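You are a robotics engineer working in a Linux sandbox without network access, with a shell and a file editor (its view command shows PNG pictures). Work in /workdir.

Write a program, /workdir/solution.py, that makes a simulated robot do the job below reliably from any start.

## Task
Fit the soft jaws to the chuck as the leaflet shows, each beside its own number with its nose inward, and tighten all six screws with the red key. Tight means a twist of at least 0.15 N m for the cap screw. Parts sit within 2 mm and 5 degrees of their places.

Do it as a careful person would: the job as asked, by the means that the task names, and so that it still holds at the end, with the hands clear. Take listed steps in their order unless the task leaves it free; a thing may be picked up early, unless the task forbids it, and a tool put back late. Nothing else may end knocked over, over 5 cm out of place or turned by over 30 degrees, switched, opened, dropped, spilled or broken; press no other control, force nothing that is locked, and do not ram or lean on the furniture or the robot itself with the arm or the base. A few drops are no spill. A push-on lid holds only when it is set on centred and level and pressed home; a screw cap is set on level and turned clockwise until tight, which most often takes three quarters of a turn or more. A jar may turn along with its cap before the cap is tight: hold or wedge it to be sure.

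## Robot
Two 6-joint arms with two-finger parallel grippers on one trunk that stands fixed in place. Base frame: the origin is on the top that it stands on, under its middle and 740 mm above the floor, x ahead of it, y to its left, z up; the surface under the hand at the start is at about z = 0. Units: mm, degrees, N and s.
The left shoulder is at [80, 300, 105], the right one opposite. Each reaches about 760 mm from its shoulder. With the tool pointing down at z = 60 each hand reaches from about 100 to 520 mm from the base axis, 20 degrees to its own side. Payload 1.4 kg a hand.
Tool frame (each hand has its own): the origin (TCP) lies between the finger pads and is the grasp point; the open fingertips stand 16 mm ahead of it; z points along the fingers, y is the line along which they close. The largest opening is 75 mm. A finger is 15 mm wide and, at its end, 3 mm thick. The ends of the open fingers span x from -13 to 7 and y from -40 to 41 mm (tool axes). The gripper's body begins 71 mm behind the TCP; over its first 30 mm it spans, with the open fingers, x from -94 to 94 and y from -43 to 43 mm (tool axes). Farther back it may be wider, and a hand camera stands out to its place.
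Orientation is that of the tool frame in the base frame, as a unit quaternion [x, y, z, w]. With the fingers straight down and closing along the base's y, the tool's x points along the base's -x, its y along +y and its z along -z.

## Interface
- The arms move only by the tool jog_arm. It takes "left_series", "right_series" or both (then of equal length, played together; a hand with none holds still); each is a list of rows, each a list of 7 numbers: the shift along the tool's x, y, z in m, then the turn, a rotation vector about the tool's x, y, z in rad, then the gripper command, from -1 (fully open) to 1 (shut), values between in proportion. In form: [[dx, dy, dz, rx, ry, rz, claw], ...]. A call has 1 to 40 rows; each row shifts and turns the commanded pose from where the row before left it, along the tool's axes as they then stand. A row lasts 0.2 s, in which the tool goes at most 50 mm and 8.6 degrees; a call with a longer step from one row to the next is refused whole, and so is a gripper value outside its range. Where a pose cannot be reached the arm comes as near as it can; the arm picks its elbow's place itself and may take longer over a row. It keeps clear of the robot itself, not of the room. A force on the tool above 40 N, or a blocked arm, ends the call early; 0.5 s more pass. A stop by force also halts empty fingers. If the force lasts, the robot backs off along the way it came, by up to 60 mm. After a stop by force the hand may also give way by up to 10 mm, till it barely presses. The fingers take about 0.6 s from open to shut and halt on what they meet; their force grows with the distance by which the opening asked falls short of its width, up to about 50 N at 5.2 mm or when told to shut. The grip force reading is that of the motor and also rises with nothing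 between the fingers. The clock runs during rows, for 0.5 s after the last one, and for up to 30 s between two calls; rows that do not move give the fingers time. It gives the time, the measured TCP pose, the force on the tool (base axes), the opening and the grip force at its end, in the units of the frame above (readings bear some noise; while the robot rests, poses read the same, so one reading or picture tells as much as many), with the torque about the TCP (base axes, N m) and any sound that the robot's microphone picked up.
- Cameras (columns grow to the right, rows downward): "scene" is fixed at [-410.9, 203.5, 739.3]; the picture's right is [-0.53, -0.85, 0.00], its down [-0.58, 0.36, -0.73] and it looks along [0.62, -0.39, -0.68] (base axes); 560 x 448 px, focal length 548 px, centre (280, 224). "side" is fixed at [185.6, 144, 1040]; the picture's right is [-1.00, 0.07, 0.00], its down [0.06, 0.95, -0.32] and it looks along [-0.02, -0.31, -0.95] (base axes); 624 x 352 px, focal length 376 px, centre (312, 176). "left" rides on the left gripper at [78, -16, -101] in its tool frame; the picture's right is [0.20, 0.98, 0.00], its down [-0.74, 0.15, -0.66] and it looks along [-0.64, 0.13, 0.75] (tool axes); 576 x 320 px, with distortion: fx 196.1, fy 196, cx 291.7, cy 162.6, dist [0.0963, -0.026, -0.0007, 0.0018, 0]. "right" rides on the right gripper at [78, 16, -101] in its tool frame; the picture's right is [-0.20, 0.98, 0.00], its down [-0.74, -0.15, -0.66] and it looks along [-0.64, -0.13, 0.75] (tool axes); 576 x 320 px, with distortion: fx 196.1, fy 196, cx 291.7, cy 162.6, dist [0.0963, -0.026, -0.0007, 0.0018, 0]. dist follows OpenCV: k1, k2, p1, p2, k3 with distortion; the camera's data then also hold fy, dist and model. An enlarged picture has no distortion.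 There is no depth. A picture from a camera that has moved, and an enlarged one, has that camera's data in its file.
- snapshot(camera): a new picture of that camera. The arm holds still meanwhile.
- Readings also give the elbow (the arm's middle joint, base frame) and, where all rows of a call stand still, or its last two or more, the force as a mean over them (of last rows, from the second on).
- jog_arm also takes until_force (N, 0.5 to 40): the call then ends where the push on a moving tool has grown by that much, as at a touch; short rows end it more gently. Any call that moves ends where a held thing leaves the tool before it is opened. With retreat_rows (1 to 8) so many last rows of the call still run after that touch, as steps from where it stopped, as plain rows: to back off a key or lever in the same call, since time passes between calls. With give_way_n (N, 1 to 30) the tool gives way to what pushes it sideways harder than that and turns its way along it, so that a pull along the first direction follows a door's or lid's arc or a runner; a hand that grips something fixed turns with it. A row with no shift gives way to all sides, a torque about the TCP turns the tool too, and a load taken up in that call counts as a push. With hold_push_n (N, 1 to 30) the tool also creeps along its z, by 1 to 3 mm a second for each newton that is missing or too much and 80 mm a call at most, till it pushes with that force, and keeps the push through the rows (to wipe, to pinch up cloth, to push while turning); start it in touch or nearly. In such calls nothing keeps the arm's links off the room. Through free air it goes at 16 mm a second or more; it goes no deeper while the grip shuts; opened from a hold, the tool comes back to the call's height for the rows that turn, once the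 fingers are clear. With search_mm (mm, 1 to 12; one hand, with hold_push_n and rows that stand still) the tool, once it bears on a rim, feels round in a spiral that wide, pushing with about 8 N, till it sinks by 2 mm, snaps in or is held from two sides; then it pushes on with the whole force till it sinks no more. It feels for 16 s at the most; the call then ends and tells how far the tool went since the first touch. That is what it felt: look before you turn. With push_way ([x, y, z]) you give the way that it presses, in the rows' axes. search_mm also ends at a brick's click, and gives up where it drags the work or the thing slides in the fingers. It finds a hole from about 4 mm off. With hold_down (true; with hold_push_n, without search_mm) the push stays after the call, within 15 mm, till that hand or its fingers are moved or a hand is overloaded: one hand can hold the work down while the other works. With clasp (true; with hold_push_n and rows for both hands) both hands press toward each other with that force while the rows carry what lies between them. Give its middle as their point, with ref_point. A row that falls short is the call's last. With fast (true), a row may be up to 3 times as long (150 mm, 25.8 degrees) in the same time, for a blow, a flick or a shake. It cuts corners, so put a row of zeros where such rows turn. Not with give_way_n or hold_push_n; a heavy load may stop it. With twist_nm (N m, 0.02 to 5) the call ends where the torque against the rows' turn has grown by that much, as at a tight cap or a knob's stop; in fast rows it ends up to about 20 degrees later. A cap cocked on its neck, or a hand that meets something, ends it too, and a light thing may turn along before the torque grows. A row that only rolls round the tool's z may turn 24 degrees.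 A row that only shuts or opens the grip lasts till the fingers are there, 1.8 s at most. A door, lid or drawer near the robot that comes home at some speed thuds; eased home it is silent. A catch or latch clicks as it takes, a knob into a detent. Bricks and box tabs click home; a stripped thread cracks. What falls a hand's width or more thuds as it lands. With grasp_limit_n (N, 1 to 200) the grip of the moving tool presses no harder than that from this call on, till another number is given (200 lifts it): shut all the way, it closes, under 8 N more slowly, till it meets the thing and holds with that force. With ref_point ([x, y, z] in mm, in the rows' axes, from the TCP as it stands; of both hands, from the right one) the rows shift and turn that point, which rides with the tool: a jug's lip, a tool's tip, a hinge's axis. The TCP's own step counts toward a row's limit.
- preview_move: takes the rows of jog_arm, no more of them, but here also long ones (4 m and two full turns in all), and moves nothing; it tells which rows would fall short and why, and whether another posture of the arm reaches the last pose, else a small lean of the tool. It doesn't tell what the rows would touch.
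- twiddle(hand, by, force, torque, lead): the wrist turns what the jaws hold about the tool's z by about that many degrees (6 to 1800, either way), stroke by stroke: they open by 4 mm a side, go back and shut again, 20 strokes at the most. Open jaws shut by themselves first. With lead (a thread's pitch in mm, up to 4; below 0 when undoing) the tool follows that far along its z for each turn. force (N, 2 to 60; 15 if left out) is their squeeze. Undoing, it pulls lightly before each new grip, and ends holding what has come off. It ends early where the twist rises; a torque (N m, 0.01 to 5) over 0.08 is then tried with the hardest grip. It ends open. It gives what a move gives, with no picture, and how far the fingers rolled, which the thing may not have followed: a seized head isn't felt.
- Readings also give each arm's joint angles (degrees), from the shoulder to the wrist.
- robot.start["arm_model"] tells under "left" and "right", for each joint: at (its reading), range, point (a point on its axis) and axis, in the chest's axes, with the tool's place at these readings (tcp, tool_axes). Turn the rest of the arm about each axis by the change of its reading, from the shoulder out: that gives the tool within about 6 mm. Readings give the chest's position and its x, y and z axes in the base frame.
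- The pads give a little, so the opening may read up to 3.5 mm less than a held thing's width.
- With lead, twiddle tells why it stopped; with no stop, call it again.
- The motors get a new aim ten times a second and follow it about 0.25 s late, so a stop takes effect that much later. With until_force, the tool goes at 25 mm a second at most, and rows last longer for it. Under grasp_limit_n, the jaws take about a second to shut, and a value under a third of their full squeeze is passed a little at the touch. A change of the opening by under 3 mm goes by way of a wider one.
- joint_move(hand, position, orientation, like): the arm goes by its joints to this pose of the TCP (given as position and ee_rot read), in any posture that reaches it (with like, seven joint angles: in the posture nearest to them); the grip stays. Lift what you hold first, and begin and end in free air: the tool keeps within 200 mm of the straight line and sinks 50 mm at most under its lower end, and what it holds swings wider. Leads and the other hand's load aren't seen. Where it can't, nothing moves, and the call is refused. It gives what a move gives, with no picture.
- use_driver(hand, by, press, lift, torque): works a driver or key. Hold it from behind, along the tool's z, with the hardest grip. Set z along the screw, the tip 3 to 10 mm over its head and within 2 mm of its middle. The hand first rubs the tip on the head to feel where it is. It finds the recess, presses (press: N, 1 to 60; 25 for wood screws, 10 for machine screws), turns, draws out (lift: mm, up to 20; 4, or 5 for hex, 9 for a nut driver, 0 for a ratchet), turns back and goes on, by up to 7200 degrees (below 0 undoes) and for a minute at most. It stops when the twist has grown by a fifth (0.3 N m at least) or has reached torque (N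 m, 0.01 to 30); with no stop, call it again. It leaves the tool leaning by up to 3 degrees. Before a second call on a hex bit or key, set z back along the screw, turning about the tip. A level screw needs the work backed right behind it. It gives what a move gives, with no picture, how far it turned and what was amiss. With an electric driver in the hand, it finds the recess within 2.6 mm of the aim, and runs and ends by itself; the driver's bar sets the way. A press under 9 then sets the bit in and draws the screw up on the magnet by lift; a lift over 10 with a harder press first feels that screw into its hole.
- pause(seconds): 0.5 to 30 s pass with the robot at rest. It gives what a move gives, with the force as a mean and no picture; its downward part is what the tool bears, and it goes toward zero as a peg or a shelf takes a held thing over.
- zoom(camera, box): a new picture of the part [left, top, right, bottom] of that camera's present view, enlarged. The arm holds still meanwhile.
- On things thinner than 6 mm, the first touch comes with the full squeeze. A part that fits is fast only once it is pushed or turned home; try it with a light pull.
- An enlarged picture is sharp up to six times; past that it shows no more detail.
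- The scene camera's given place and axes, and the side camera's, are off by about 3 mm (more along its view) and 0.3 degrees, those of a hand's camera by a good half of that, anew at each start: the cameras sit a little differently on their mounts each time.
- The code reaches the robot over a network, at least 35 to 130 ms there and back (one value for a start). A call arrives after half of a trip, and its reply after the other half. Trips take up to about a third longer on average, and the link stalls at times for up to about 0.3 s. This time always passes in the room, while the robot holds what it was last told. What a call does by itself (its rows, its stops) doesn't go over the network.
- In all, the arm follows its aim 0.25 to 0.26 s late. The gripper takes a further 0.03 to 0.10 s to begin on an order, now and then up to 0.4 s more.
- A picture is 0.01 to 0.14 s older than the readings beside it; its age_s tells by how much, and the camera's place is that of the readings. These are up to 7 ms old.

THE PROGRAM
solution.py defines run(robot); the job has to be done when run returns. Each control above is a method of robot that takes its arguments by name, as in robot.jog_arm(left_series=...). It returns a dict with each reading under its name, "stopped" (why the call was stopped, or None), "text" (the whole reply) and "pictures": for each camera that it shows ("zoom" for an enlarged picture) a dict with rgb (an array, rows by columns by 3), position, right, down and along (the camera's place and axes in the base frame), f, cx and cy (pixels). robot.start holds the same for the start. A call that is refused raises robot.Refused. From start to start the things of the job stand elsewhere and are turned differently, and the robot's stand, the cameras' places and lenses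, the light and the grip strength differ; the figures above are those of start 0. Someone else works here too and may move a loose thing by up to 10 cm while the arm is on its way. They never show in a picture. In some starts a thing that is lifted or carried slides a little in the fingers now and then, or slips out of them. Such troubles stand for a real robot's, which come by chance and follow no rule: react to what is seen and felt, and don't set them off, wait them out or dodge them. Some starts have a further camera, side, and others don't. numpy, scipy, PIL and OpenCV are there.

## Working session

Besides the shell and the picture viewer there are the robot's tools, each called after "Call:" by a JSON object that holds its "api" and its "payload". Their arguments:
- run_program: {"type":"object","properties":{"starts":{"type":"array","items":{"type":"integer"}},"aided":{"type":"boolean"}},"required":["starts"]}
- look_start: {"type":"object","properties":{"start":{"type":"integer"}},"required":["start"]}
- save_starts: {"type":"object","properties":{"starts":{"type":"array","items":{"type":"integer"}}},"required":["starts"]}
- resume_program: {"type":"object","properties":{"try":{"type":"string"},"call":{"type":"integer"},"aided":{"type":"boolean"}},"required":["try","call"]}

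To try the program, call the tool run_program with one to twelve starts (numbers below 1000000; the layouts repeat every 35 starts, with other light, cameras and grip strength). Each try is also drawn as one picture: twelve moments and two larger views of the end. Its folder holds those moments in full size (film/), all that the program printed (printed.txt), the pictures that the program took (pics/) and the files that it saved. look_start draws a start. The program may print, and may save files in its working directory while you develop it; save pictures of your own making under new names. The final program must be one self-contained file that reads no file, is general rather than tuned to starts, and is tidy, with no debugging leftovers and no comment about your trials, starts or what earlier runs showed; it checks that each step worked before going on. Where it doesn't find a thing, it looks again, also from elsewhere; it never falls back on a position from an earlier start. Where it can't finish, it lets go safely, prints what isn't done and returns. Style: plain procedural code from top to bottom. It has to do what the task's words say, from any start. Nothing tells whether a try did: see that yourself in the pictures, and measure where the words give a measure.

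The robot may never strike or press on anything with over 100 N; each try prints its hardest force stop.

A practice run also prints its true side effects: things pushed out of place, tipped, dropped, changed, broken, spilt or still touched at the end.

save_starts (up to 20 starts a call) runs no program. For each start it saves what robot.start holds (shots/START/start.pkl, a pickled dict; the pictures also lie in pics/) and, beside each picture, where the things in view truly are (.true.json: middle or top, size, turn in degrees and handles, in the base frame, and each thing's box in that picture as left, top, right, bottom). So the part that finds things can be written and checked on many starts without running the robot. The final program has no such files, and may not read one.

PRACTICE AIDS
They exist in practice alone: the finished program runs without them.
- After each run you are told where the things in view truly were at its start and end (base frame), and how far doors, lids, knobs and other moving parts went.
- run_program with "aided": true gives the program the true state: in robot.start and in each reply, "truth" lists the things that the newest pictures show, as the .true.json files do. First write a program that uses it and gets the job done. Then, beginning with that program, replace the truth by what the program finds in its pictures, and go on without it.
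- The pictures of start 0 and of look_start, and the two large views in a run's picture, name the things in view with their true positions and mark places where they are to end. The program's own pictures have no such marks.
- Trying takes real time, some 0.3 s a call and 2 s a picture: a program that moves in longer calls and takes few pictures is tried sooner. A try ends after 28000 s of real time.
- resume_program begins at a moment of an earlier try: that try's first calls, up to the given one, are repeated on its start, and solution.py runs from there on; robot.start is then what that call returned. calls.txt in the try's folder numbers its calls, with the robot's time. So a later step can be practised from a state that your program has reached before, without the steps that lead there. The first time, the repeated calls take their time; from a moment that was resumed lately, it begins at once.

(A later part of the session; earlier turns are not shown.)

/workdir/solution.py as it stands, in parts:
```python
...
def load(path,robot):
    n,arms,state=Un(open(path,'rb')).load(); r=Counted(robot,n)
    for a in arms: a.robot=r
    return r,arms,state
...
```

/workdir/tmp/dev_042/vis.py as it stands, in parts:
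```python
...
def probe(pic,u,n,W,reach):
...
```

```bash
cd /workdir/dev; cat m7.py m8.py
```

```text
from m6 import *

# ---------------------------------------------------------------- the key

SOCKET, PROUD, PITCH, WORK_TILT = 4.3, 6.5, 1.25, 35.


def mouth_of(hole):
    return apply(hole.jaw.pose, (hole.x, 0, 30))


def key_hold(tilt):
    """The tool's pose in the key's frame when the fingers hold its handle, at this angle to its shaft."""
    R = facing(0 * tilt, tilt)
    return frame([-12, 0, 99] - R @ [0, 0, -6], R)


def key_tilt(arm):
    return np.arctan2(arm.grip[2, 0], -arm.grip[2, 2]) / DEG


def creep_of(arm):
    """How far the key's handle has worked its way out of its place between the fingers."""
    return apply(key_hold(key_tilt(arm)) @ arm.grip, 100 * UP) - 100 * UP


def key_slips(shifts, leans):
    """Ways in which the key's handle can shift and turn between the fingers."""
    x, lean = grid(shifts, leans)
    return frame(np.c_[x, 0 * x, 0 * x] + 100 * UP, spin(1, lean * DEG)) @ frame(-100 * UP)


def check_key(arm):
    """Measure how the key lies in the hand, in pictures of its handle and its tip. Returns the latter."""
    key, spread = arm.held, (5, 2, 5, 1, 5, 1)
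    for enough in (.82, .55):
        pose = held_pose(arm)
        handle, tip = (prepare(look(arm, points)) for points in (apply(pose, np.c_[tuple(grid((-40, 40), (-9, 9), (82, 110)))]), box_about(pose[:3, 3], 22)))
        found = locate(handle, key, pose @ key_slips(0, range(-6, 7, 3)), 4, spread, False)
        found = fit([handle, tip], found.pose, key.outline, spread, reaches=(5, 3, 2.5, 2.5))
        dbg("      key", round(found.share, 2), found.count, between(pose, found.pose) / D6, "gap", arm.gap)
        if found.share > enough:
            key.pose, arm.grip = found.pose, inverse(true_pose(arm)) @ found.pose
            break
        check_grip(arm, 20, (15, 2, 15, 1, 15, 1), [key_slips((-10, 0, 10), lean) for lean in range(-15, 16, 3)])
    return tip


def take_key(arm, key):
    """Hold the key deep between the fingers, along its handle, and draw it out."""
    yaw, tilt = grid((0, -8, 8, -16, 16), np.arange(WORK_TILT, 76, 5))
    holds, turns = key_hold(tilt), frame(R=spin(2, yaw * DEG))
    merits = merit(*rate_stack(arm, key.pose @ turns @ holds, (0, 25, 55), 44, [key]), (12, 10)) - tilt / 60 - np.abs(yaw) / 40
    best = np.argmax(merits)
    if merits[best] < -5:
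        raise Trouble("the key is out of reach")
    set_gap(arm, 44)
    travel(arm, shifted(key.pose @ turns[best] @ holds[best] @ frame((0, 0, -50)), 25 * UP))
    picture, found = sight(arm, key, 16)
    dbg("key hover", yaw[best], tilt[best], found.share, found.count, between(key.pose, found.pose) / D6, found.doubt)
    if found.share < .55:
        lose(arm, key, "isn't where it was seen")
    key.pose = flat(*apply(found.pose, (0, 0, 90)) - 90 * UP, yaw_of(found.pose))
    key.home, key.tilt, key.outline = key.pose @ turns[best], tilt[best], make_key(key.pose).outline
    T = key.home @ holds[best]
    glide(arm, shifted(T, 8 * UP) @ frame((0, 0, -30)))
    heed(arm, .6)
    glide(arm, T, 5)
    close_on(arm, key, key.home, (14, 21))
    check_key(arm)
    key.home = flat(*tip_of(arm), yaw_of(key.home))
    glide(arm, shifted(T, 55 * UP), 5)
    check_key(arm)


def swivel_key(arm, tilt):
    """Change the key's angle to the fingers: grip it lightly and lever its shaft against a jaw's side."""
    back, holds = np.sign(key_tilt(arm) - tilt), key_hold(np.linspace(key_tilt(arm), tilt, 9))
    holds = shifted(holds, (inverse(arm.grip) - holds[0])[:3, 3])
    levering = shifted(holds, np.linspace(0, -12 * back - 2, 9)[:, None] * [1, 0, 0])
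    walls = np.array([jaw.pose @ flat(-4, side * 16.4, 6, 90 * side * back + a) for jaw in of_kind(arm, "jaw") for side in (-1, 1) for a in (0, -12, 12)])
    merits = np.min([merit(*rate_stack(arm, walls @ hold, (0, 45), 18, []), (15, 10)) for hold in levering[[0, -1]]], 0) - (np.arange(len(walls)) % 3 > 0) / 4
    if merits.max() < -5:
        raise Trouble("there is no room to swivel the key")
    wall = walls[np.argmax(merits)]
    clear = wall @ frame((8 * back, 0, 0))
    travel(arm, shifted(clear, 45 * UP) @ holds[0])
    glide(arm, clear @ holds[0], 6)
    glide(arm, wall @ holds[0], 3)
    play(arm, [arm.aim] * 3, grasp_limit_n=10)
    follow(arm, joints_for(arm, wall @ levering))
    play(arm, [arm.aim] * 3, grasp_limit_n=200)
    arm.grip = inverse(holds[-1])
    glide(arm, clear @ holds[-1], 5)
    glide(arm, shifted(clear, 45 * UP) @ holds[-1])
    check_key(arm)
    dbg("swivel", merits.max(), tilt, key_tilt(arm))


def feel_in(arm, mouth, yaw):
    """Set the tip down here and there about the mouth of a hole, till it goes in."""
    for k in range(24):
        spot = mouth + spin(2, yaw * DEG) @ (polar(np.sqrt(k), 137.5 * k) * [1.6, 1.1, 0])
        steer(arm, straight(arm, mouth[2] + 5, yaw) + [station(spot + z * UP, yaw, push) for z, push in ((5, 0), (5, 0), (3, 0), (1, 1), (0, 4), (-1, 8), (-2, 8), (-2, 8))])
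        dbg("   feel", k, spin(2, -yaw * DEG) @ (tip_of(arm) - mouth))
        if goes_on_down(arm, mouth[2], yaw):
            return True
    return False


def put_key(arm):
    key, home = arm.held, arm.held.home
    yaw, foot = yaw_of(home), home[:3, 3]
    for more in (0, 2, 4):
        if merit(*rate_stack(arm, (home @ inverse(arm.grip))[None], (0, 25, 55), 44, []))[0] < 0:
            swivel_key(arm, key.tilt + more)
    travel(arm, shifted(home, 55 * UP) @ inverse(arm.grip))
    check_key(arm)
    settle(arm, shifted(home, 46 * UP) @ inverse(arm.grip), arm.grip[:3, 3])
    if not feel_in(arm, foot + 40 * UP, yaw):
        steer(arm, straight(arm, foot[2] + 55, yaw))
        raise Trouble("the key doesn't find its holder")
    steer(arm, straight(arm, foot[2] + .5, yaw))
    dbg("key down", tip_of(arm) - foot)
    if tip_of(arm)[2] > foot[2] + 12:
        steer(arm, straight(arm, foot[2] + 55, yaw))
        raise Trouble("the key sticks in its holder")
    key.outline = make_key(home, 36).outline
    let_go(arm, 44)
    glide(arm, shifted(aimed_pose(arm) @ frame((0, 0, -50)), 25 * UP))
    found = sight(arm, key, 12)[1]
    dbg("key home", found.share, found.count)
    if found.share < .55:
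        lose(arm, key, "doesn't stand in its holder")


def plan_strokes(arm, head):
    """The yaws between which the arm can turn the key on this screw; at the end it may lean a little."""
    yaws = bearing_of(arm, head) + np.arange(-80, 81)
    poses = frame(head, spin(2, yaws * DEG)) @ shifted(key_hold(WORK_TILT), creep_of(arm) * [-1, 0, 0])
    spare = room(joints_for(arm, poses))
    free = clearance(arm, joints_for(arm, shifted(poses, -8 * UP)), None, of_kind(arm, "jaw", "screw"), False)
    for n in (120, 70):
        merits = [min(spare[i] + .5, spare[i - n:i].min() + 2.5, free[i - n:i + 1].min() - 3) for i in range(n, len(yaws))]
        dbg("plan strokes", n, max(merits))
        if max(merits) > 0:
            start = yaws[n + np.argmax(np.minimum(merits, 9) - np.abs(np.arange(len(merits)) - len(merits) / 2) / 100)]
            return start, start - n
    raise Trouble("there is no room to turn the key")


def twist_on(arm):
    """The torque that the key's tip meets."""
    force, moment = (np.array(arm.reading[arm.hand + name], float) for name in ("_ft_force", "_moment"))
    return (moment + np.cross((true_pose(arm)[:3, 3] - tip_of(arm)) / 1000, force))[2]


def head_of(hole, jaw_pose):
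    return apply(jaw_pose, (hole.x, 0, 30 + PROUD - min(hole.turned * PITCH / 360, 5)))


def sight_head(arm, hole):
    """Look at the key and the jaw. Returns where the top of the screw's head is."""
    picture = check_key(arm)
    for thing in of_kind(arm, "screw", "key"):
        cover_thing(picture, thing, 1.)
    found = locate(picture, hole.jaw, [hole.jaw.pose], 7, (4, 4, 4, 1.5, 1.5, 2), False)
    dbg("      jaw", round(found.share, 2), found.count, spin(2, -yaw_of(held_pose(arm)) * DEG) @ (head_of(hole, found.pose) - head_of(hole, hole.jaw.pose)))
    return head_of(hole, found.pose if found.share > .65 and found.count > 12 else hole.jaw.pose)


def drag_in(arm, head, yaw, sweep):
    """Drag the leaning tip over the head till its edge catches, turn it by sweep, and wag it upright till it drops."""
    spare = [room(joints_for(arm, station(head, yaw, 0, polar(lean, yaw))[0] @ inverse(arm.grip))) for lean in (7, -7)]
    ahead = yaw + 180 * (spare[0] < min(0, spare[1]))
    way, side = polar(1, ahead), polar(6, ahead + 90)
    steer(arm, [station(head - 1.5 * way + z * UP, yaw, 0, lean * way) for z, lean in ((5, 4), (4, 7), (3, 7))])
    heed(arm, .5)
    drag = [station(head + x * way, yaw, push, 7 * way) for x, push in ((-1.5, 3), (-1.5, 9), (1, 9), (4, 9), (7, 9), (10, 9), (12, 9))]
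    stop = steer(arm, drag + [station(head + 7 * way, yaw - a, 9, 6 * way) for a in range(5, sweep + 1, 5)], twist_nm=.25)
    yaw = held_yaw(arm, yaw) + 3 if stop else yaw - sweep
    wag = [station(head + 7 * way + np.cos(a * DEG) * side, yaw + 3 * np.sin(a * DEG), 9, (6 - a / 105) * way) for a in range(0, 720, 90)]
    steer(arm, wag + [station(head + polar(1, 90 * i), yaw + a, 12) for i, a in enumerate((4, 4, -5, -5, 0))])


def find_socket(arm, hole, yaws):
    """Set the key into the screw, at the first of these yaws and sweeps that does it. Returns the key's yaw."""
    for k, (yaw, sweep) in enumerate(yaws):
        now, above = held_yaw(arm, yaw), head_of(hole, hole.jaw.pose) + 6 * UP
        steer(arm, straight(arm, above[2], now) + swing(above, now, yaw, 8) + [station(above, yaw)])
        head = sight_head(arm, hole)
        drag_in(arm, head + k // 2 * polar(.6, arm.dice.uniform(0, 360)), yaw, sweep)
        x, y, z = tip_of(arm) - head
        dbg("   entry", k, sweep, spin(2, -yaw * DEG) @ (x, y, z), round(held_yaw(arm, yaw) - yaw))
        if np.hypot(x, y) < 4 and z < .15 * k - 3.3:
            hole.turned += sweep / 2
            return held_yaw(arm, yaw)
    steer(arm, straight(arm, head[2] + 15, held_yaw(arm, yaw)))
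    raise Trouble("the key doesn't find a screw's socket")


def reseat_key(arm, yaw):
    """While the key stands in a socket, loosen the grip and push the fingers down to their place on its handle."""
    tip, hold = tip_of(arm), shifted(key_hold(WORK_TILT), creep_of(arm) * [-1, -1, 0])
    steer(arm, [station(tip, yaw, 4)] * 2)
    play(arm, [arm.aim] * 3, grasp_limit_n=1)
    arm.grip = inverse(hold)
    try:
        for push in range(4, 37, 4):
            steer(arm, [station(tip, yaw, push)] * 3)
            if tip_of(arm)[2] < tip[2] + 1.5:
                break
        steer(arm, [station(tip, yaw, 2)] * 2)
    finally:
        play(arm, [arm.aim] * 3, grasp_limit_n=200)
    arm.grip = inverse(true_pose(arm)) @ frame(tip, held_pose(arm)[:3, :3])
    check_key(arm)
    dbg("   reseated", push, creep_of(arm), round(key_tilt(arm), 1))


def wring(arm, yaw, end):
    """Turn on by a little at a time, till the twist is well past what is asked."""
    tip = tip_of(arm)
    for more in (3, 6, 9, 12):
        if yaw - more > end - 4:
            steer(arm, [station(tip, yaw - more, 8)] * 2)
            dbg("   wring", more, round(twist_on(arm), 2))
            if more > 3 and twist_on(arm) > .34:
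                steer(arm, [station(tip, held_yaw(arm, yaw) + 4)] * 2)
                return True
    return False


def tighten(arm, hole):
    """Turn one screw down in strokes till it is tight."""
    for _ in range(3):
        if abs(key_tilt(arm) - WORK_TILT) > 7:
            swivel_key(arm, WORK_TILT)
    start, end = plan_strokes(arm, head_of(hole, hole.jaw.pose))
    known, blind = [], [(start - 10, 60)] * 3 + [((start + end) / 2 + 30, 60)] * 4
    travel(arm, flat(*mouth_of(hole) + 24 * UP, start - 10) @ inverse(arm.grip))
    for _ in range(50):
        first = find_socket(arm, hole, known + blind)
        dbg("      crept", creep_of(arm), round(key_tilt(arm), 1))
        if creep_of(arm)[2] < -3.5 or abs(key_tilt(arm) - WORK_TILT) > 4:
            reseat_key(arm, first)
        before = tip_of(arm)
        stop = first - end > 10 and steer(arm, swing(before, first, end, 7.5, 12), twist_nm=.25)
        last = held_yaw(arm, first)
        hole.turned += first - last
        dbg("   stroke", round(hole.turned), tip_of(arm) - before, round(last - end), round(twist_on(arm), 2), bool(stop))
        hole.tight = bool(stop) and wring(arm, last, end)
        if hole.tight or hole.turned > 2800:
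            break
        known = [(last + 60 * ((start - last + 3) // 60), 0)]
    steer(arm, straight(arm, mouth_of(hole)[2] + 20, held_yaw(arm, first)))
    if not hole.tight:
        raise Trouble("a screw doesn't get tight")
from m7 import *

# ---------------------------------------------------------------- the jaws


def jaw_grips():
    """Poses of a jaw in the tool's frame: held by its sides, nose out or in, the hand tilted or not."""
    yaw, tilt = grid((0, 180), (0, 8, -8, 16, -16, 24, 32, 40))
    return inverse(frame((4, 0, 24), facing(yaw, tilt))), np.abs(tilt) / 100


def rate_jaw_grips(arm, jaw, poses, grips):
    """The merit of each grip at each of these poses of the jaw."""
    tools = (poses[:, None] @ inverse(grips)).reshape(-1, 4, 4)
    return merit(*rate_stack(arm, tools, (0, 45), 46, [jaw])).reshape(len(poses), -1)


def find_jaws(right, chuck):
    """Look for the missing jaws where one was last seen, then round the chuck, with either hand."""
    if len(of_kind(right, "jaw")) == 3 or "jaw" in right.hints and survey(right, right.hints.pop("jaw"), 200, spot_jaws, 3):
        return
    if not survey(right, chuck.pose[:3, 3], 480, spot_jaws, 9):
        park(right)
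        try:
            survey(right.other, np.r_[right.other.base, 0] / 3 + [50, 0, 0], 330, spot_jaws, 7)
        finally:
            park(right.other)


def take_jaw(arm, jaw, grip):
    travel(arm, shifted(jaw.pose @ inverse(grip), 50 * UP))
    set_gap(arm, 46)
    picture = view(arm, box_about(middle_of(jaw), 50, -15, 15), 4)
    found = locate(picture, jaw, [jaw.pose @ flat(0, 0, 0, yaw) for yaw in (-10, 0, 10)], 25, (20, 20, 8, 3, 3, 8))
    dbg("jaw hover", round(found.share, 2), found.count, between(jaw.pose, found.pose) / D6)
    if found.share < .62 or found.count < 45:
        lose(arm, jaw, "isn't where it was seen")
    jaw.pose = flat(*apply(found.pose, 24 * UP) - 24 * UP, yaw_of(found.pose))
    T = jaw.pose @ inverse(grip)
    if merit(*rate_stack(arm, T[None], (0, 20), 40, [jaw]))[0] < 0:
        raise Trouble("the jaw can't be gripped that way")
    glide(arm, shifted(T, 28 * UP))
    heed(arm, .6)
    glide(arm, shifted(T, 8 * UP), 6)
    glide(arm, T, 3)
    close_on(arm, jaw, jaw.pose, (22, 29))
    jaw.stood = flat(*tip_of(arm), yaw_of(jaw.pose))
    glide(arm, shifted(T, 45 * UP))
    check_load(arm)
    slid = between(inverse(grip), inverse(arm.grip))
    if np.linalg.norm(slid[:3]) > 9 or np.linalg.norm(slid[3:]) > 12 * DEG:
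        set_down(arm, jaw.stood)
        raise Trouble("a jaw slid in the fingers")


def shift_jaw(arm, right, jaw, seat):
    """Move a jaw to a place from which the right hand can take it to its seat, or at least take it."""
    grips, awkward = jaw_grips()
    here, there = rate_jaw_grips(arm, jaw, jaw.pose[None], grips)[0] - awkward, rate_jaw_grips(right, jaw, seat[None], grips)[0]
    if here.max() < 0:
        raise Trouble("a jaw is out of reach")
    x, y = grid(range(120, 341, 44), range(-160, 161, 40))
    spots, others = np.c_[x, y, 0 * x], [t for t in arm.things if t is not jaw]
    spots = spots[distance(spots + 15 * UP, others) > 62]
    best = (0., None, None)
    for spot in spots[np.argsort(np.linalg.norm(spots - (jaw.pose[:3, 3] + (200, -20, 0)) / 2, axis=1))][:14]:
        poses = frame(spot, spin(2, np.arange(0, 360, 20) * DEG))
        put = np.minimum(rate_jaw_grips(arm, jaw, poses, grips[here > 0]), here[here > 0])
        again = rate_jaw_grips(right, jaw, poses, grips)
        merits = np.minimum(put.max(1), again.max(1)) + np.maximum(np.minimum(again, there).max(1), 0)
        k = np.argmax(merits)
        if merits[k] > best[0]:
            best = merits[k], poses[k], grips[here > 0][np.argmax(put[k])]
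        if best[0] > 3:
            break
    dbg("shift", arm.hand, best[0], None if best[1] is None else (best[1][:3, 3], yaw_of(best[1])))
    if best[1] is None:
        raise Trouble("there is no place to turn a jaw round")
    take_jaw(arm, jaw, best[2])
    set_down(arm, best[1])


def seat_jaw(arm, chuck):
    """Lower the held jaw on to its tongue, and see that it sits."""
    jaw = arm.held
    travel(arm, shifted(seat_of(chuck, jaw.number), 25 * UP) @ inverse(arm.grip))
    check_load(arm)
    jaw.pose = held_pose(arm)
    picture, found = sight(arm, chuck, 5, of_kind(arm, "jaw"))
    dbg("chuck", round(found.share, 2), found.count, between(chuck.pose, found.pose) / D6)
    seat = seat_of(found if found.share > .6 and found.count > 50 else chuck, jaw.number)
    place, yaw = seat[:3, 3], yaw_of(seat)
    steer(arm, [station(place + z * UP, yaw) for z in (20, 14, 9)])
    settle(arm, flat(*place + 8 * UP, yaw) @ inverse(arm.grip), arm.grip[:3, 3])
    steer(arm, [station(place + z * UP, yaw, push) for z, push in ((6, 0), (4, 0), (2, 0), (0, 1), (0, 4), (0, 7), (0, 7))])
    dbg("   down", between(seat, held_pose(arm)) / D6)
    for k in range(4):
        phase = 30 * np.arange(12 * k + 1, 12 * k + 13)
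        steer(arm, [station(place + polar((1.5 + k) * np.sin(a * DEG), yaw + a / 2.6), yaw + (1 + k) * np.sin(1.5 * a * DEG), 8) for a in phase])
        dbg("   rubbed", between(seat, held_pose(arm)) / D6)
        if tip_of(arm)[2] < place[2] + 1.2:
            break
    steer(arm, [station(tip_of(arm), yaw, 1)])
    let_go(arm, 42)
    glide(arm, shifted(aimed_pose(arm), 35 * UP))
    on_jaw, on_chuck = sight(arm, jaw, 5)[1], sight(arm, chuck, 5, of_kind(arm, "jaw"))[1]
    miss = between(seat_of(on_chuck, jaw.number), on_jaw.pose) / [1, 1, 1, DEG, DEG, DEG]
    dbg("seated", round(on_jaw.share, 2), round(on_chuck.share, 2), miss)
    if on_jaw.share < .55:
        lose(arm, jaw, "isn't seen on its seat")
    if (np.abs(miss) > (2, 1.5, 2, 3, 3, 3)).any():
        jaw.pose = on_jaw.pose
        raise Trouble("a jaw doesn't sit")
    jaw.pose, jaw.placed = seat_of(chuck, jaw.number), True


def fit_a_jaw(right, chuck):
    """Bring one jaw a step nearer to its seat."""
    if not right.held:
        find_jaws(right, chuck)
        grips, awkward = jaw_grips()
        loose = [jaw for jaw in of_kind(right, "jaw") if not jaw.placed]
        if not loose:
            raise Trouble("a jaw isn't found")
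        merits = np.array([rate_jaw_grips(right, jaw, np.array([jaw.pose, seat_of(chuck, jaw.number)]), grips) - awkward for jaw in loose])
        both, pick = merits.min(1), merits[:, 0].max(1)
        dbg("jaw merits", [j.number for j in loose], both.max(1), pick)
        jaw = loose[np.argmax(np.maximum(both.max(1), pick - 5))]
        if pick.max() < 0:
            return fetch_jaw(right.other, jaw, seat_of(chuck, jaw.number))
        if both.max() < 0:
            return shift_jaw(right, right, jaw, seat_of(chuck, jaw.number))
        take_jaw(right, jaw, grips[np.argmax(both[np.argmax(both.max(1))])])
    seat_jaw(right, chuck)


def fetch_jaw(left, jaw, seat):
    """The left hand brings over a jaw that the right one can't take."""
    park(left.other)
    if len(left.samples) < 3:
        survey(left, jaw.pose[:3, 3], 90, lambda *_: True, 1)
        picture, found = sight(left, jaw, 45)
        dbg("left sight", found.share, found.count, between(jaw.pose, found.pose) / D6)
        if found.share > .55:
            note_sighting(left, picture, found)
            calibrate(left, jaw, 0)
        calibrate_on(left, jaw, 0, (20, 0, 95), 6)
    try:
        shift_jaw(left, left.other, jaw, seat)
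    finally:
        if left.held:
            set_down(left, jaw.stood)
        park(left)
```

```bash
cd /workdir/dev; cat m9.py m10.py rec.py head.txt; cat ../tmp/ck.py ../tmp/lg.py ../tmp/ed.py
```

```text
from m8 import *

# ---------------------------------------------------------------- the screws

COUNTERBORE = 6.8


def screw_hold(angle, askew=0, shank=False):
    """The tool's pose in a screw's frame when the fingertips hold its head or shank, at this angle to its axis."""
    R = facing(0, angle) @ spin(2, askew * DEG)
    return frame([0, 0, 9 if shank else 31.5] - R @ [0, 0, 12.5 if shank else 11], R)


def plan_put(arm, hole, hold):
    """The best yaw at which to bring a screw so held into this hole: (merit, yaw)."""
    turns = np.arange(-150, 151, 10)
    yaws = bearing_of(arm, mouth_of(hole)) + turns
    poses = frame(mouth_of(hole), spin(2, yaws * DEG)) @ hold
    across = np.abs(np.sin((yaws - yaw_of(hole.jaw.pose)) * DEG))
    merits = merit(*rate_stack(arm, poses, (18, -20), 20, [hole.jaw]), (12, 8)) - np.abs(turns) / 600 - across / 5
    return merits.max(), yaws[np.argmax(merits)]


def plan_pick(arm, screw, hole):
    """The best way to take this screw, for that hole if one is given: (merit, its pose turned to the hand, hold, opening)."""
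    poses, best = screw.pose @ frame(R=spin(2, np.arange(0, 360, 7.5) * DEG)), (-5., None, None, None)
    for_hole = grid((False,), (10, 20, 0, 30, 40, 50, 60, 70, -15, -30, -40, -50, -60), (0,))
    anyhow = grid((False, True), (-50, 45, 25, 5, -30, 90, 100, 75, 115, 60, 130, -90, -105, -75, -120), (0, 20, -20, 38, -38))
    for shank, angle, askew in zip(*(for_hole if hole else anyhow)):
        hold = screw_hold(angle, askew, shank)
        awkward = abs(angle - 10) / 100 if hole else abs(askew) / 70 + .7 * (abs(angle) > 50) + .3 * shank
        put = -9 if 2 - awkward < best[0] or shank and abs(abs(angle) - 95) > 30 else plan_put(arm, hole, hold)[0] if hole else 2
        for gap in np.array([30, 22]) - 7 * shank if put - awkward > best[0] else ():
            tools = poses @ hold
            aside = np.abs(joints_for(arm, tools)[:, 5]) / DEG / 500 + 2 * np.abs(tools[:, 2, 1]) + (30 - gap) / 60
            merits = np.minimum(merit(*rate_stack(arm, tools, (0, 40), gap, [screw], -8), (10, 8)) - aside, put) - awkward
            if merits.max() > best[0]:
                best = merits.max(), poses[np.argmax(merits)], hold, gap
    return best


def inspect_screw(arm, screw, hover):
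    """Look at a screw from aside and from the hover pose, and make out anew how it rests."""
    point, pictures = middle_of(screw), []
    sides = frame(point, spin(2, np.array([50, -50, 35, -35, 20, -20]) * DEG)) @ frame(15 * UP - point) @ hover
    spare, free = rate(arm, sides)
    for T in list(sides[(spare > 1) & (free > 10)][:1]) + [hover]:
        travel(arm, T)
        pictures.append(screw_view(arm, point, 30))
    seen = make_out_screw(arm, pictures, point, 16) or make_out_screw(arm, pictures[:1], point, 16)
    if not seen or distance(middle_of(seen), [s for s in of_kind(arm, "screw") if s is not screw]) < 2:
        lose(arm, screw, "isn't where it was seen")
    vars(screw).update(vars(seen))


def take_screw(arm, screw, hole):
    for _ in range(3):
        merit_of_it, pose, hold, gap = plan_pick(arm, screw, hole)
        if pose is None:
            lose(arm, screw, "is out of reach")
        dbg("pick", round(merit_of_it, 2), pose[:3, 3], joints_for(arm, pose @ hold) / DEG, "angle", round(np.arcsin(hold[0, 2]) / DEG), gap)
        set_gap(arm, 44)
        inspect_screw(arm, screw, shifted(pose @ hold, 45 * UP))
        bend = np.cross(pose[:3, 2], screw.pose[:3, 2])
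        if np.linalg.norm(bend) < 14 * DEG and pose[:3, 2] @ screw.pose[:3, 2] > 0:
            pose = frame(screw.pose[:3, 3], turn(bend) @ pose[:3, :3])
            if merit(*rate_stack(arm, (pose @ hold)[None], (0, 20), gap - 4, [screw], -10))[0] > 0:
                break
    else:
        raise Trouble("a screw can't be gripped")
    T = pose @ hold
    set_gap(arm, gap)
    glide(arm, shifted(T, 16 * UP))
    settle(arm, shifted(T, 16 * UP), (0, 0, 11), 1.)
    glide(arm, T, 3)
    dbg("at grasp", between(T, true_pose(arm)) / D6)
    close_on(arm, screw, pose, (9.3, 14.5) if hole else (4, 16.5))
    arm.grip = inverse(frame(hold[:3, 3] + (inverse(pose) @ true_pose(arm) - hold)[:3, 3] * [1, 0, 1], hold[:3, :3]))
    glide(arm, shifted(T, 45 * UP))
    vars(screw).update(vars(make_screw(pose)))
    check_load(arm)


def peck_in(arm, floor, yaw):
    """Set the tip on the floor of the counterbore, each time where the hole is likeliest to be, till it goes in."""
    ray = unit(tip_of(arm) - (true_pose(arm) @ arm.mount)[:3, 3])
    errors = arm.dice.normal(0, .7, (1500, 3)) + arm.dice.normal(0, 1.3, (1500, 1)) * ray
    near = np.linalg.norm(errors[:300, None, :2] - errors[:, :2], axis=2) < 1
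    belief, drift = np.ones(len(errors)), np.zeros(3)
    for k in range(9):
        guess = floor - np.r_[errors[np.argmax(near @ belief), :2], belief @ errors[:, 2] / belief.sum()]
        spot = guess - drift
        steer(arm, straight(arm, spot[2] + 3.5, yaw))
        settle(arm, flat(*spot + 3.5 * UP, yaw) @ inverse(arm.grip), arm.grip[:3, 3], .6, 2)
        above = tip_of(arm)  # DBG
        steer(arm, [station(spot + z * UP, yaw, push) for z, push in ((2, 0), (.5, 1), (0, 4), (0, 7), (0, 7))])
        tip = tip_of(arm)
        dbg("   peck", k, *[spin(2, -yaw * DEG) @ (p - floor) for p in (guess, above, tip)])
        if goes_on_down(arm, spot[2], yaw):
            return True
        miss = tip + errors - floor
        belief *= (np.exp(-(miss[:, 2] / 1.2) ** 2 / (k + 1)) + .02) * np.where(np.hypot(miss[:, 0], miss[:, 1]) < 1, .2, 1)
        drift += .4 * np.clip(tip - guess, -1, 1) * [1, 1, 0]
    return False


def hole_is_empty(arm, hole):
    """Whether a picture from here shows the hole without a screw's head; None if it doesn't tell."""
    picture, on_jaw = sight(arm, hole.jaw, 7, of_kind(arm, "screw"))
    head = make_screw(on_jaw.pose @ frame((hole.x, 0, 31.3 + PROUD - SCREW)), SCREW - PROUD)
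    found = locate(prepare(picture, arm.mount), head, [head.pose], 1, (.5, .5, 2, 1, 1, 1), False)
    dbg("   in hole", round(on_jaw.share, 2), on_jaw.count, between(hole.jaw.pose, on_jaw.pose) / D6, round(found.share, 2), found.count, (inverse(on_jaw.pose) @ found.pose)[:3, 3], darkness(picture, head))
    if on_jaw.share > .7 and on_jaw.count > 35:
        return bool(found.share < .5 or darkness(picture, head) > .55)


def check_hole(arm, hole):
    """See that the screw is in its hole; where that is in doubt, look from elsewhere."""
    verdicts = [hole_is_empty(arm, hole)]
    if verdicts[0] is not False:
        poses, q = viewpoints(arm, mouth_of(hole), (25, 0, 55), range(-90, 91, 15), (0, 10, 20, 30, 40), (-12, 0, 12), 10)
        for T in spread_out(arm, poses, q, 3) if len(q) else ():
            if False not in verdicts:
                travel(arm, T)
                verdicts.append(hole_is_empty(arm, hole))
    if False not in verdicts and True in verdicts:
        screw, hole.screw = hole.screw, None
        lose(arm, screw, "isn't in its hole")


def put_screw(arm, hole):
    """Feel the held screw into its hole, let it drop home and see that it is there."""
    screw, jaw = arm.held, hole.jaw
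    worth, yaw = plan_put(arm, hole, inverse(arm.grip))
    travel(arm, flat(*mouth_of(hole) + 18 * UP, yaw) @ inverse(arm.grip))
    check_load(arm)
    screw.pose = held_pose(arm)
    found = sight(arm, jaw, 6, of_kind(arm, "screw"))[1]
    dbg("jaw", round(worth, 2), round(found.share, 2), found.count, between(jaw.pose, found.pose) / D6, "yaw", round(wrap(yaw - yaw_of(jaw.pose))))
    mouth = apply(found.pose, (hole.x, 0, 30)) if found.share > .6 and found.count > 40 else mouth_of(hole)
    steer(arm, [station(mouth + z * UP, yaw) for z in (13, 8, 4)])
    settle(arm, flat(*mouth + 4 * UP, yaw) @ inverse(arm.grip), arm.grip[:3, 3])
    if not peck_in(arm, mouth - COUNTERBORE * UP, yaw):
        steer(arm, straight(arm, mouth[2] + 18, yaw))
        raise Trouble("a screw doesn't find its hole")
    steer(arm, straight(arm, mouth[2] - 19, yaw))
    dbg("   release", spin(2, -yaw * DEG) @ (tip_of(arm) - mouth))
    let_go(arm, 21)
    vars(screw).update(vars(make_screw(frame(mouth_of(hole) + (PROUD - SCREW) * UP), SCREW - PROUD)))
    screw.placed, hole.screw = True, screw
    glide(arm, shifted(aimed_pose(arm), 20 * UP))
    set_gap(arm, 44)
    check_hole(arm, hole)


def lay_screw(arm):
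    """Put the held screw down in the open: standing if it is held from above, else lying with its head toward the robot."""
    spots = np.r_[arm.base, 0] + polar(*grid(range(305, 441, 45), range(-25, 46, 7)))
    spots = spots[np.argsort(np.linalg.norm(spots - tip_of(arm), axis=1) / 12 - distance(spots, [t for t in arm.things if t is not arm.held]))][:10]
    way = inverse(arm.grip)[:3, 2]
    turned, lying = spin(2, -np.arctan2(way[1], way[0])), way[2] > -.6
    rest = frame(6 * UP, spin(1, 86 * DEG) @ turned) @ frame(-17.5 * UP) if lying else frame(R=turned)
    k, yaw = grid(range(len(spots)), range(-180, 180, 15))
    tools = frame(spots[k.astype(int)], spin(2, (bearing_of(arm, spots.T)[k.astype(int)] + yaw) * DEG)) @ rest @ inverse(arm.grip)
    merits = merit(*rate_stack(arm, tools, (0, 40), 24, [], -8)) + lying * np.minimum(np.abs(yaw), 165) / 50 - k / 12
    dbg("lay screw", merits.max(), yaw[np.argmax(merits)], tools[np.argmax(merits)][:3, 3])
    if merits.max() < -4:
        raise Trouble("there is no place to put a screw down")
    T = tools[np.argmax(merits)]
    if not lying:
        return set_down(arm, T @ arm.grip)
    travel(arm, shifted(T, 40 * UP))
    glide(arm, shifted(T, 10 * UP))
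    glide(arm, T, 2.5)
    let_go(arm, 24)
    glide(arm, shifted(T, 40 * UP))


def find_screws(arm, chuck):
    """Look for the missing screws where one was last seen, then all about."""
    if "screw" not in arm.hints or not survey(arm, arm.hints.pop("screw"), 200, spot_screws, 4):
        survey(arm, np.mean([t.pose[:3, 3] for t in of_kind(arm, "chuck", "block")], 0), 430, spot_screws, 12)


def set_a_screw(arm, chuck, holes):
    """Bring one screw a step nearer to the first of these holes that it can be brought to."""
    if not arm.held:
        if len(of_kind(arm, "screw")) < 6:
            find_screws(arm, chuck)
        loose = [screw for screw in of_kind(arm, "screw") if not screw.placed]
        if not loose:
            raise Trouble("a screw isn't found")
        for purpose in holes + [None]:
            merits = [plan_pick(arm, screw, purpose)[0] + arm.dice.uniform(0, .2) for screw in loose]
            if max(merits) > -4:
                break
        take_screw(arm, loose[np.argmax(merits)], purpose)
        holes = [purpose] + holes if purpose else []
    arm.held.tries += 1
    for hole in holes if arm.held.tries < 4 else ():
        if plan_put(arm, hole, inverse(arm.grip))[0] > -5:
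            return put_screw(arm, hole)
    lay_screw(arm)


def list_holes(arm, jaws):
    """The six holes, first those that take a screw from the fewest sides."""
    holes = [Bag(jaw=jaw, x=x, screw=None, turned=0., tight=False, tries=0) for jaw in jaws for x in (HOLE, -HOLE)]
    return sorted(holes, key=lambda hole: sum(plan_put(arm, hole, screw_hold(angle))[0] for angle in (-60, -50, -40, 60)))
from m9 import *

# ---------------------------------------------------------------- the job


def tighten_a_screw(arm, job, hole):
    """If this screw has given trouble twice, see first that it is there."""
    hole.tries += 1
    if arm.held and (hole.tries % 3 == 0 or abs(creep_of(arm)[0]) > 14):
        put_key(arm)
    if hole.tries % 3 == 0:
        check_hole(arm, hole)
    if not arm.held:
        if not of_kind(arm, "key") and not survey(arm, arm.hints.get("key", job.chuck.pose[:3, 3]), 450, spot_key, 10):
            raise Trouble("the key isn't found")
        take_key(arm, of_kind(arm, "key")[0])
        if creep_of(arm)[2] < -8:
            put_key(arm)
            raise Trouble("the key slid in the fingers")
    tighten(arm, hole)


def look_round(arm, job):
    job.chuck = find_chuck(arm)
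    park(arm.other)
    survey(arm, job.chuck.pose[:3, 3], 520, spot_tools, 12)
    find_screws(arm, job.chuck)
    find_jaws(arm, job.chuck)
    arm.floor = arm.other.floor = 60.


def next_step(arm, job):
    """Do what is due next. Returns False when nothing is left."""
    seated = [jaw for jaw in of_kind(arm, "jaw") if jaw.placed]
    if len(seated) == 3 and not job.holes:
        job.holes = list_holes(arm, seated)
    empty, slack = [h for h in job.holes if not h.screw], [h for h in job.holes if not h.tight]
    if not job.chuck:
        look_round(arm, job)
    elif len(seated) < 3:
        fit_a_jaw(arm, job.chuck)
    elif empty:
        set_a_screw(arm, job.chuck, empty[::-1] if job.failures % 4 > 1 else empty)
    elif slack:
        tighten_a_screw(arm, job, min(slack, key=lambda hole: hole.tries))
    elif arm.held:
        put_key(arm)
    else:
        return False
    return True


def attempt(arm, job):
    """Take the next step; after a mishap, bring the hand up. Returns False when there is no going on."""
    try:
        going, job.failures = next_step(arm, job), 0
    except (Trouble, arm.robot.Refused) as trouble:
        print("Trying again:", trouble)
        dbg("TROUBLE", trouble)
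        job.failures += 1
        going = job.failures < 12
        if not arm.held:
            withdraw(arm)
    return going


def begin(robot):
    right, left = make_arm(robot, "right"), make_arm(robot, "left")
    right.other, left.other = left, right
    right.things = left.things = [make_mast()]
    right.hints = left.hints = {}
    return right, Bag(chuck=None, holes=[], failures=0)


def finish(arm, job):
    """Put down what the hand still holds, and take the arm away."""
    for _ in range(3):
        try:
            if arm.held:
                {"key": put_key, "screw": lay_screw, "jaw": lambda _: set_down(arm, arm.held.stood)}[arm.held.kind](arm)
            return park(arm) if job.chuck else None
        except (Trouble, arm.robot.Refused) as trouble:
            print("Trying again:", trouble)


def report(arm, job):
    jaws = sum(jaw.placed for jaw in of_kind(arm, "jaw"))
    screws, tight = sum(bool(hole.screw) for hole in job.holes), sum(hole.tight for hole in job.holes)
    if tight == 6 and of_kind(arm, "key") and not arm.held:
        print("Done: three jaws are fitted, six screws are tight and the key is back in its holder.")
    elif tight == 6:
        print("Not done: the key isn't back in its holder.")
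    else:
        print("Not done: %d jaws aren't fitted, %d screws aren't in and %d aren't tight." % (3 - jaws, 6 - screws, 6 - tight))


def run(robot):
    arm, job = begin(robot)
    for _ in range(90):
        if not attempt(arm, job):
            break
    finish(arm, job)
    report(arm, job)
"""Development helpers: call counting, checkpoints."""
import pickle, time, copy, types, sys, traceback
from m10 import *
np.set_printoptions(precision=2,suppress=True,linewidth=200)
NOW=[0]; LOG=[]
class Counted:
    def __init__(s,robot,n=0): s.r=robot; s.n=n; s.start=robot.start; s.Refused=robot.Refused
    def __getattr__(s,name):
        f=getattr(s.r,name)
        def g(**k):
            out=f(**k); s.n+=1; s.last=out; NOW[0]=s.n
            open('trace.txt','a').write('#%d %s %s\n%s\n'%(s.n,name,{a:(len(v) if a.endswith('series') else v) for a,v in k.items()},out['text'] if name!='zoom' else ''))
            if out.get('sound') or 'sound' in out['text'] or 'heard' in out['text']: dbg('  [call %d] SOUND'%s.n,[l for l in out['text'].split('\n') if 'sound' in l or 'heard' in l])
            return out
        return g
class Pk(pickle.Pickler):
    def persistent_id(s,o): return o.__name__ if isinstance(o,types.FunctionType) and o.__name__.endswith('_outline') else None
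class Un(pickle.Unpickler):
    def persistent_load(s,n): return globals()[n]
    def find_class(s,m,n): return globals()[n] if n.endswith('_outline') else super().find_class(m,n)
def save(name,robot,arms,**state):
    for a in arms: a.robot=None; a.reading={k:v for k,v in a.reading.items() if k!='pictures'}
    with open(name+'.pkl','wb') as f: Pk(f).dump((robot.n,arms,state))
    for a in arms: a.robot=robot
def load(path,robot):
    n,arms,state=Un(open(path,'rb')).load(); r=Counted(robot,n)
    for a in arms: a.robot=r
    return r,arms,state
def pack(pic):
    p=copy.copy(pic); p.blurs={}; p.rgb=cv2.imencode(".jpg",(pic.rgb if pic.rgb.dtype=="u1" else np.clip(np.exp(pic.rgb/40)-24.5,0,255).astype("u1"))[...,::-1],[1,96,cv2.IMWRITE_JPEG_SAMPLING_FACTOR,cv2.IMWRITE_JPEG_SAMPLING_FACTOR_444])[1]; p.hidden=cv2.imencode('.png',pic.hidden)[1]; return p
def record(tag,pic,thing,pose,**more): LOG.append(dict(tag=tag,pic=pack(pic),outline=thing.outline if thing else None,pose=pose,call=NOW[0],**more))
def dump():
    with open('log.pkl','ab') as f:
        for e in LOG: Pk(f).dump(e)
    LOG.clear()
def hook():
    space=globals(); _locate,_wide=locate,wide_view
    def locate_(picture,thing,poses,*a,**k):
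        f=_locate(picture,thing,poses,*a,**k); record(thing.kind,picture,thing,f.pose.copy(),prior=poses[0].copy(),share=f.share); return f
    def wide_(arm):
        p=_wide(arm); record('wide',p,None,None); return p
    space['locate'],space['wide_view']=locate_,wide_
def drive(robot,resume=None,steps=90,until=None,prep=None,most_bad=99):
    hook(); t0=time.time(); c0=time.process_time()
    if resume: robot,(A,L),S=load('/workdir/runs/'+resume+'.pkl',robot); job=S['job']; n0=int(resume.split('/s')[-1])+1
    else: robot=Counted(robot); A,job=begin(robot); n0=0
    if prep: prep(A,job)
    bad=0
    try:
        for n in range(n0,n0+steps):
            going=attempt(A,job); bad+=job.failures>0
            save('s%d'%n,robot,[A,A.other],job=job); dump()
            dbg('== step %d call %d at %.0f s cpu %.0f sim %.0f'%(n,robot.n,time.time()-t0,time.process_time()-c0,A.reading['time']))
            if not going: finish(A,job); break
            if bad>most_bad or until and until(A,job): break
        report(A,job)
    except Exception: traceback.print_exc(file=sys.stdout)
    finally: dump()
    return A,job
"""Fit the three soft jaws to the chuck, put in their six screws and tighten them with the red key.

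Things are found by fitting their outlines to enlarged pictures of the hand cameras. The arm is first
calibrated on the chuck; the last millimetres of each fit are found by touch. Units: mm and degrees.
"""
from lg import *
from rec import *
def ck(name):
    n,arms_,st=Un(open('/workdir/runs/%s.pkl'%name,'rb')).load(); return arms_[0],st['job']
def who(A,q,gap=46,skip=()):
    out={}; all_=list(A.things)
    for t in all_:
        if any(t is s for s in skip): continue
        out[t.kind+str(len(out))]=round(float(min(distance(apply(true_pose(A,q),hand_beads(A,gap)[:,:3]),[t])-hand_beads(A,gap)[:,3]).min() if 0 else (distance(apply(true_pose(A,q),hand_beads(A,gap)[:,:3]),[t])-hand_beads(A,gap)[:,3]).min()))
    o=arm_as_thing(A.other)
    for k,s in enumerate(o.solids): out['other%d'%k]=round(float((distance(apply(true_pose(A,q),hand_beads(A,gap)[:,:3]),[Bag(pose=o.pose,solids=[s])])-hand_beads(A,gap)[:,3]).min()))
    return {k:v for k,v in out.items() if v<60}
from fake import *
import sys
from rec import Un
def logs(run):
    out=[]
    with open('/workdir/runs/'+run+'/log.pkl','rb') as f:
        while True:
            try: out.append(Un(f).load())
            except EOFError: return out
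def unpack(e):
    p=Bag(**vars(e['pic'])); p.rgb=np.ascontiguousarray(cv2.imdecode(p.rgb,1)[...,::-1]); p.hidden=cv2.imdecode(p.hidden,0); p.blurs={}; return p
def show(sel,cols=3):
    mont([draw(unpack(e),[(e['pose'],e['outline'])] if e['outline'] is not None else [],text='%d %s %.2f'%(e['call'],e['tag'],e.get('share',0)),gamma=.75) for e in sel],'/workdir/tmp/a.jpg',cols,min(576,1750//cols))
if __name__=='__main__':
    # usage: lg.py RUN "cond on c (call), t (tag), s (share)" cols
    sel=[e for e in logs(sys.argv[1]) if eval(sys.argv[2],dict(c=e['call'],t=e['tag'],s=e.get('share',0)))]
    print(len(sel)); show(sel[:20],int(sys.argv[3]) if len(sys.argv)>3 else 3)
import re
def sub(f,a,b,n=1):
    f='/workdir/dev/'+f+'.py'; s=open(f).read(); assert a in s,(f,a); open(f,'w').write(s.replace(a,b) if n==0 else s.replace(a,b,n))
def swap(f,name,new):
    f='/workdir/dev/'+f+'.py'; s=open(f).read(); m=re.search(r'^def %s\(.*?(?=^def |^# ---|\Z)'%name,s,re.S|re.M); assert m,name
    open(f,'w').write((s[:m.start()]+(new.strip('\n')+'\n\n\n' if new else '')+s[m.end():]).rstrip('\n')+'\n')
```

```bash
cd /workdir/tmp; cat > p1.py <<'E'
from ck import *
import pickle,collections
P=pickle.load(open('/workdir/runs/050_start106/probe.pkl','rb'))
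print(len(P))
import re
def cls(t):
    if 'every row is in reach' in t: return 'ok'
    return re.sub(r'[-\d.]+','#',t)[:160]
C=collections.Counter((p[0],cls(p[4])) for p in P)
for k,v in C.most_common(): print(v,k)
print(P[0][:4])
E
python p1.py; cat c1.py | head -40; ls /workdir/tmp/*.py | tr '\n' ' '; grep -n "probe" /workdir/solution.py | head
```

```text
900
362 ('right', 'ok')
267 ('left', 'ok')
78 ('left', "left hand would fall short: row # (row #: the arm would meet the robot's body; short by # mm and # degrees; no clear posture reaches the last pose from here; it")
58 ('right', "right hand would fall short: row # (row #: the arm would meet the robot's body; short by # mm and # degrees; no clear posture reaches the last pose from here; i")
43 ('right', "right hand would fall short: row # (row #: the arm would meet the robot's body; short by # mm and # degrees; no clear posture reaches the last pose from here)")
37 ('left', "left hand would fall short: row # (row #: the arm would meet the robot's body; short by # mm and # degrees; no clear posture reaches the last pose from here)")
26 ('right', "right hand would fall short: row # (row #: the arm would meet the robot's body; short by # mm and # degrees; another posture of the arm reaches the last pose)")
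14 ('left', "left hand would fall short: row # (row #: the arm would meet the robot's body; short by # mm and # degrees; another posture of the arm reaches the last pose)")
9 ('right', 'right hand would fall short: row # (row #: the arm would meet the other arm; short by # mm and # degrees; no clear posture reaches the last pose from here; it d')
3 ('left', 'left hand would fall short: row # (row #: the arm would meet the other arm; short by # mm and # degrees; no clear posture reaches the last pose from here; it do')
2 ('right', 'right hand would fall short: row # (row #: the arm would meet the other arm; short by # mm and # degrees; no clear posture reaches the last pose from here)')
1 ('left', 'left hand would fall short: row # (row #: the arm would meet the other arm; short by # mm and # degrees; another posture of the arm reaches the last pose)')
('right', array([ 1.21,  0.15,  2.06,  1.23, -0.2 ,  0.57]), 44.5, array([ 1.74, -0.18,  1.69,  1.39, -0.  , -0.  ]))
from ck import *
import glob,re
A,job=ck('042_start70/s4'); A.blocked=[]
print('left q',A.other.q/DEG,'bases',A.base,A.other.base,A.height,A.offset,'bias',A.bias/DEG,A.lift)
for j in of_kind(A,'jaw'): print(j.number,j.pose[:3,3],yaw_of(j.pose))
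seen=set()
for f in sorted(glob.glob('/workdir/runs/*/dbg.txt')):
    s=open(f).read()
    for m in re.finditer(r'SHORT (.*)\nSTOP out of reach (\S+) \[(.*?)\]',s):
        q=np.array(m[3].split(),float)*DEG; why=re.search(r'\(row \d+: (.*?)\)',m[1]); why=why[1] if why else m[1]
        if 'meet' not in why or tuple((q/DEG/2).round()) in seen: continue
        seen.add(tuple((q/DEG/2).round()))
        T=forward(A,q); b=hand_beads(A,float(m[2])); P=apply(true_pose(A,q),b[:,:3])
        own=(np.hypot(np.linalg.norm(P[:,:2]-A.base,axis=-1),np.maximum(P[:,2]-85,0))-92-b[:,3]).min()
        print(f.split('/')[3],why[19:],(q/DEG).round(),T[:3,3].round(),{k:v for k,v in who(A,q,float(m[2])).items() if k[:4] in('mast','othe')},'own',round(own),'all',clearance(A,q,float(m[2]),of_kind(A,'jaw')).round())
/workdir/tmp/build.py /workdir/tmp/c1.py /workdir/tmp/c2.py /workdir/tmp/cal.py /workdir/tmp/cal2.py /workdir/tmp/cal3.py /workdir/tmp/ck.py /workdir/tmp/clean.py /workdir/tmp/e1.py /workdir/tmp/e10.py /workdir/tmp/e2.py /workdir/tmp/e3.py /workdir/tmp/e4.py /workdir/tmp/e5.py /workdir/tmp/e6.py /workdir/tmp/e7.py /workdir/tmp/e8.py /workdir/tmp/e9.py /workdir/tmp/ed.py /workdir/tmp/fake.py /workdir/tmp/fr.py /workdir/tmp/grip.py /workdir/tmp/jm.py /workdir/tmp/k1.py /workdir/tmp/k10.py /workdir/tmp/k11.py /workdir/tmp/k12.py /workdir/tmp/k2.py /workdir/tmp/k3.py /workdir/tmp/k4.py /workdir/tmp/k5.py /workdir/tmp/k6.py /workdir/tmp/k7.py /workdir/tmp/k8.py /workdir/tmp/k9.py /workdir/tmp/kh.py /workdir/tmp/lg.py /workdir/tmp/mast.py /workdir/tmp/mont.py /workdir/tmp/mount.py /workdir/tmp/p1.py /workdir/tmp/pr.py /workdir/tmp/pr2.py /workdir/tmp/pr3.py /workdir/tmp/rect.py /workdir/tmp/sheet.py /workdir/tmp/sm.py /workdir/tmp/t1.py /workdir/tmp/t2.py /workdir/tmp/t3.py /workdir/tmp/t4.py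 /workdir/tmp/tab.py /workdir/tmp/tb.py /workdir/tmp/tl.py /workdir/tmp/tl2.py /workdir/tmp/tl3.py /workdir/tmp/tr.py /workdir/tmp/tri.py /workdir/tmp/v.py /workdir/tmp/wd.py /workdir/tmp/win.py 2200:    pickle.dump(out,open('probe.pkl','wb'))
```

```bash
cd /workdir; tail -50 solution.py | head -60
```

```text
def hook():
    space=globals(); _locate,_wide=locate,wide_view
    def locate_(picture,thing,poses,*a,**k):
        f=_locate(picture,thing,poses,*a,**k); record(thing.kind,picture,thing,f.pose.copy(),prior=poses[0].copy(),share=f.share); return f
    def wide_(arm):
        p=_wide(arm); record('wide',p,None,None); return p
    space['locate'],space['wide_view']=locate_,wide_
def drive(robot,resume=None,steps=90,until=None,prep=None,most_bad=99):
    hook(); t0=time.time(); c0=time.process_time()
    if resume: robot,(A,L),S=load('/workdir/runs/'+resume+'.pkl',robot); job=S['job']; n0=int(resume.split('/s')[-1])+1
    else: robot=Counted(robot); A,job=begin(robot); n0=0
    if prep: prep(A,job)
    bad=0
    try:
        for n in range(n0,n0+steps):
            going=attempt(A,job); bad+=job.failures>0
            save('s%d'%n,robot,[A,A.other],job=job); dump()
            dbg('== step %d call %d at %.0f s cpu %.0f sim %.0f'%(n,robot.n,time.time()-t0,time.process_time()-c0,A.reading['time']))
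            if not going: finish(A,job); break
            if bad>most_bad or until and until(A,job): break
        report(A,job)
    except Exception: traceback.print_exc(file=sys.stdout)
    finally: dump()
    return A,job

def prep(arm,job):
    rng=np.random.default_rng(1); out=[]; raw=arm.robot.r
    for A,n in ((arm,500),(arm.other,400)):
        if A is arm: travel(A,lookout(A,40,220))
        else: park(arm); travel(A,lookout(A,-40,200))
        here=read_pose(A.reading,A.hand); k=0; s=1 if A is arm else -1
        while k<n:
            if rng.random()<.6: p=np.array([rng.uniform(-60,200),s*rng.uniform(60,230),rng.uniform(20,90)])
            else: p=np.r_[A.base,0]+polar(rng.uniform(90,200),s*rng.uniform(-30,130),rng.uniform(20,90))
            if A is not arm and rng.random()<.3: p=np.array([rng.uniform(-60,150),rng.uniform(40,150),rng.uniform(20,90)])
            b=bearing_of(A,p)
            T=frame(p,facing(b+rng.uniform(-115,115),rng.choice([0,rng.uniform(-32,40),rng.uniform(-32,40)])))
            q=backward(A,T)
            if room(q)<2 or np.linalg.norm(forward(A,q)[:3,3]-p)>1: continue
            keep=A.things,A.bias,A.sag,A.lift; A.things,A.bias,A.sag,A.lift=[make_mast()],0*A.bias,0*A.sag,0
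            c=clearance(A,q,gap=A.gap,floor=-100)[0]; A.things,A.bias,A.sag,A.lift=keep
            if c>45 or c<-35: continue
            mid=frame(np.r_[A.base,0]+polar(np.clip(np.linalg.norm(p[:2]-A.base),190,330),np.clip(q[0]/DEG,-65,65),130),facing(np.clip(q[0]/DEG,-65,65)+wrap(yaw_of(T@frame(R=DOWNWARD))-b)*.7,8))
            rows=[[*(between(a,b_)*[.001,.001,.001,1,1,1]).tolist(),A.claw] for a,b_ in ((here,mid),(mid,T))]
            try: r=raw.preview_move(**{A.hand+'_series':rows})
            except raw.Refused as e: continue
            out.append((A.hand,q,A.gap,A.other.q.copy(),r['text'])); k+=1
    pickle.dump(out,open('probe.pkl','wb'))

def run(robot): drive(robot,resume='042_start106/s16',steps=0,prep=prep)
```

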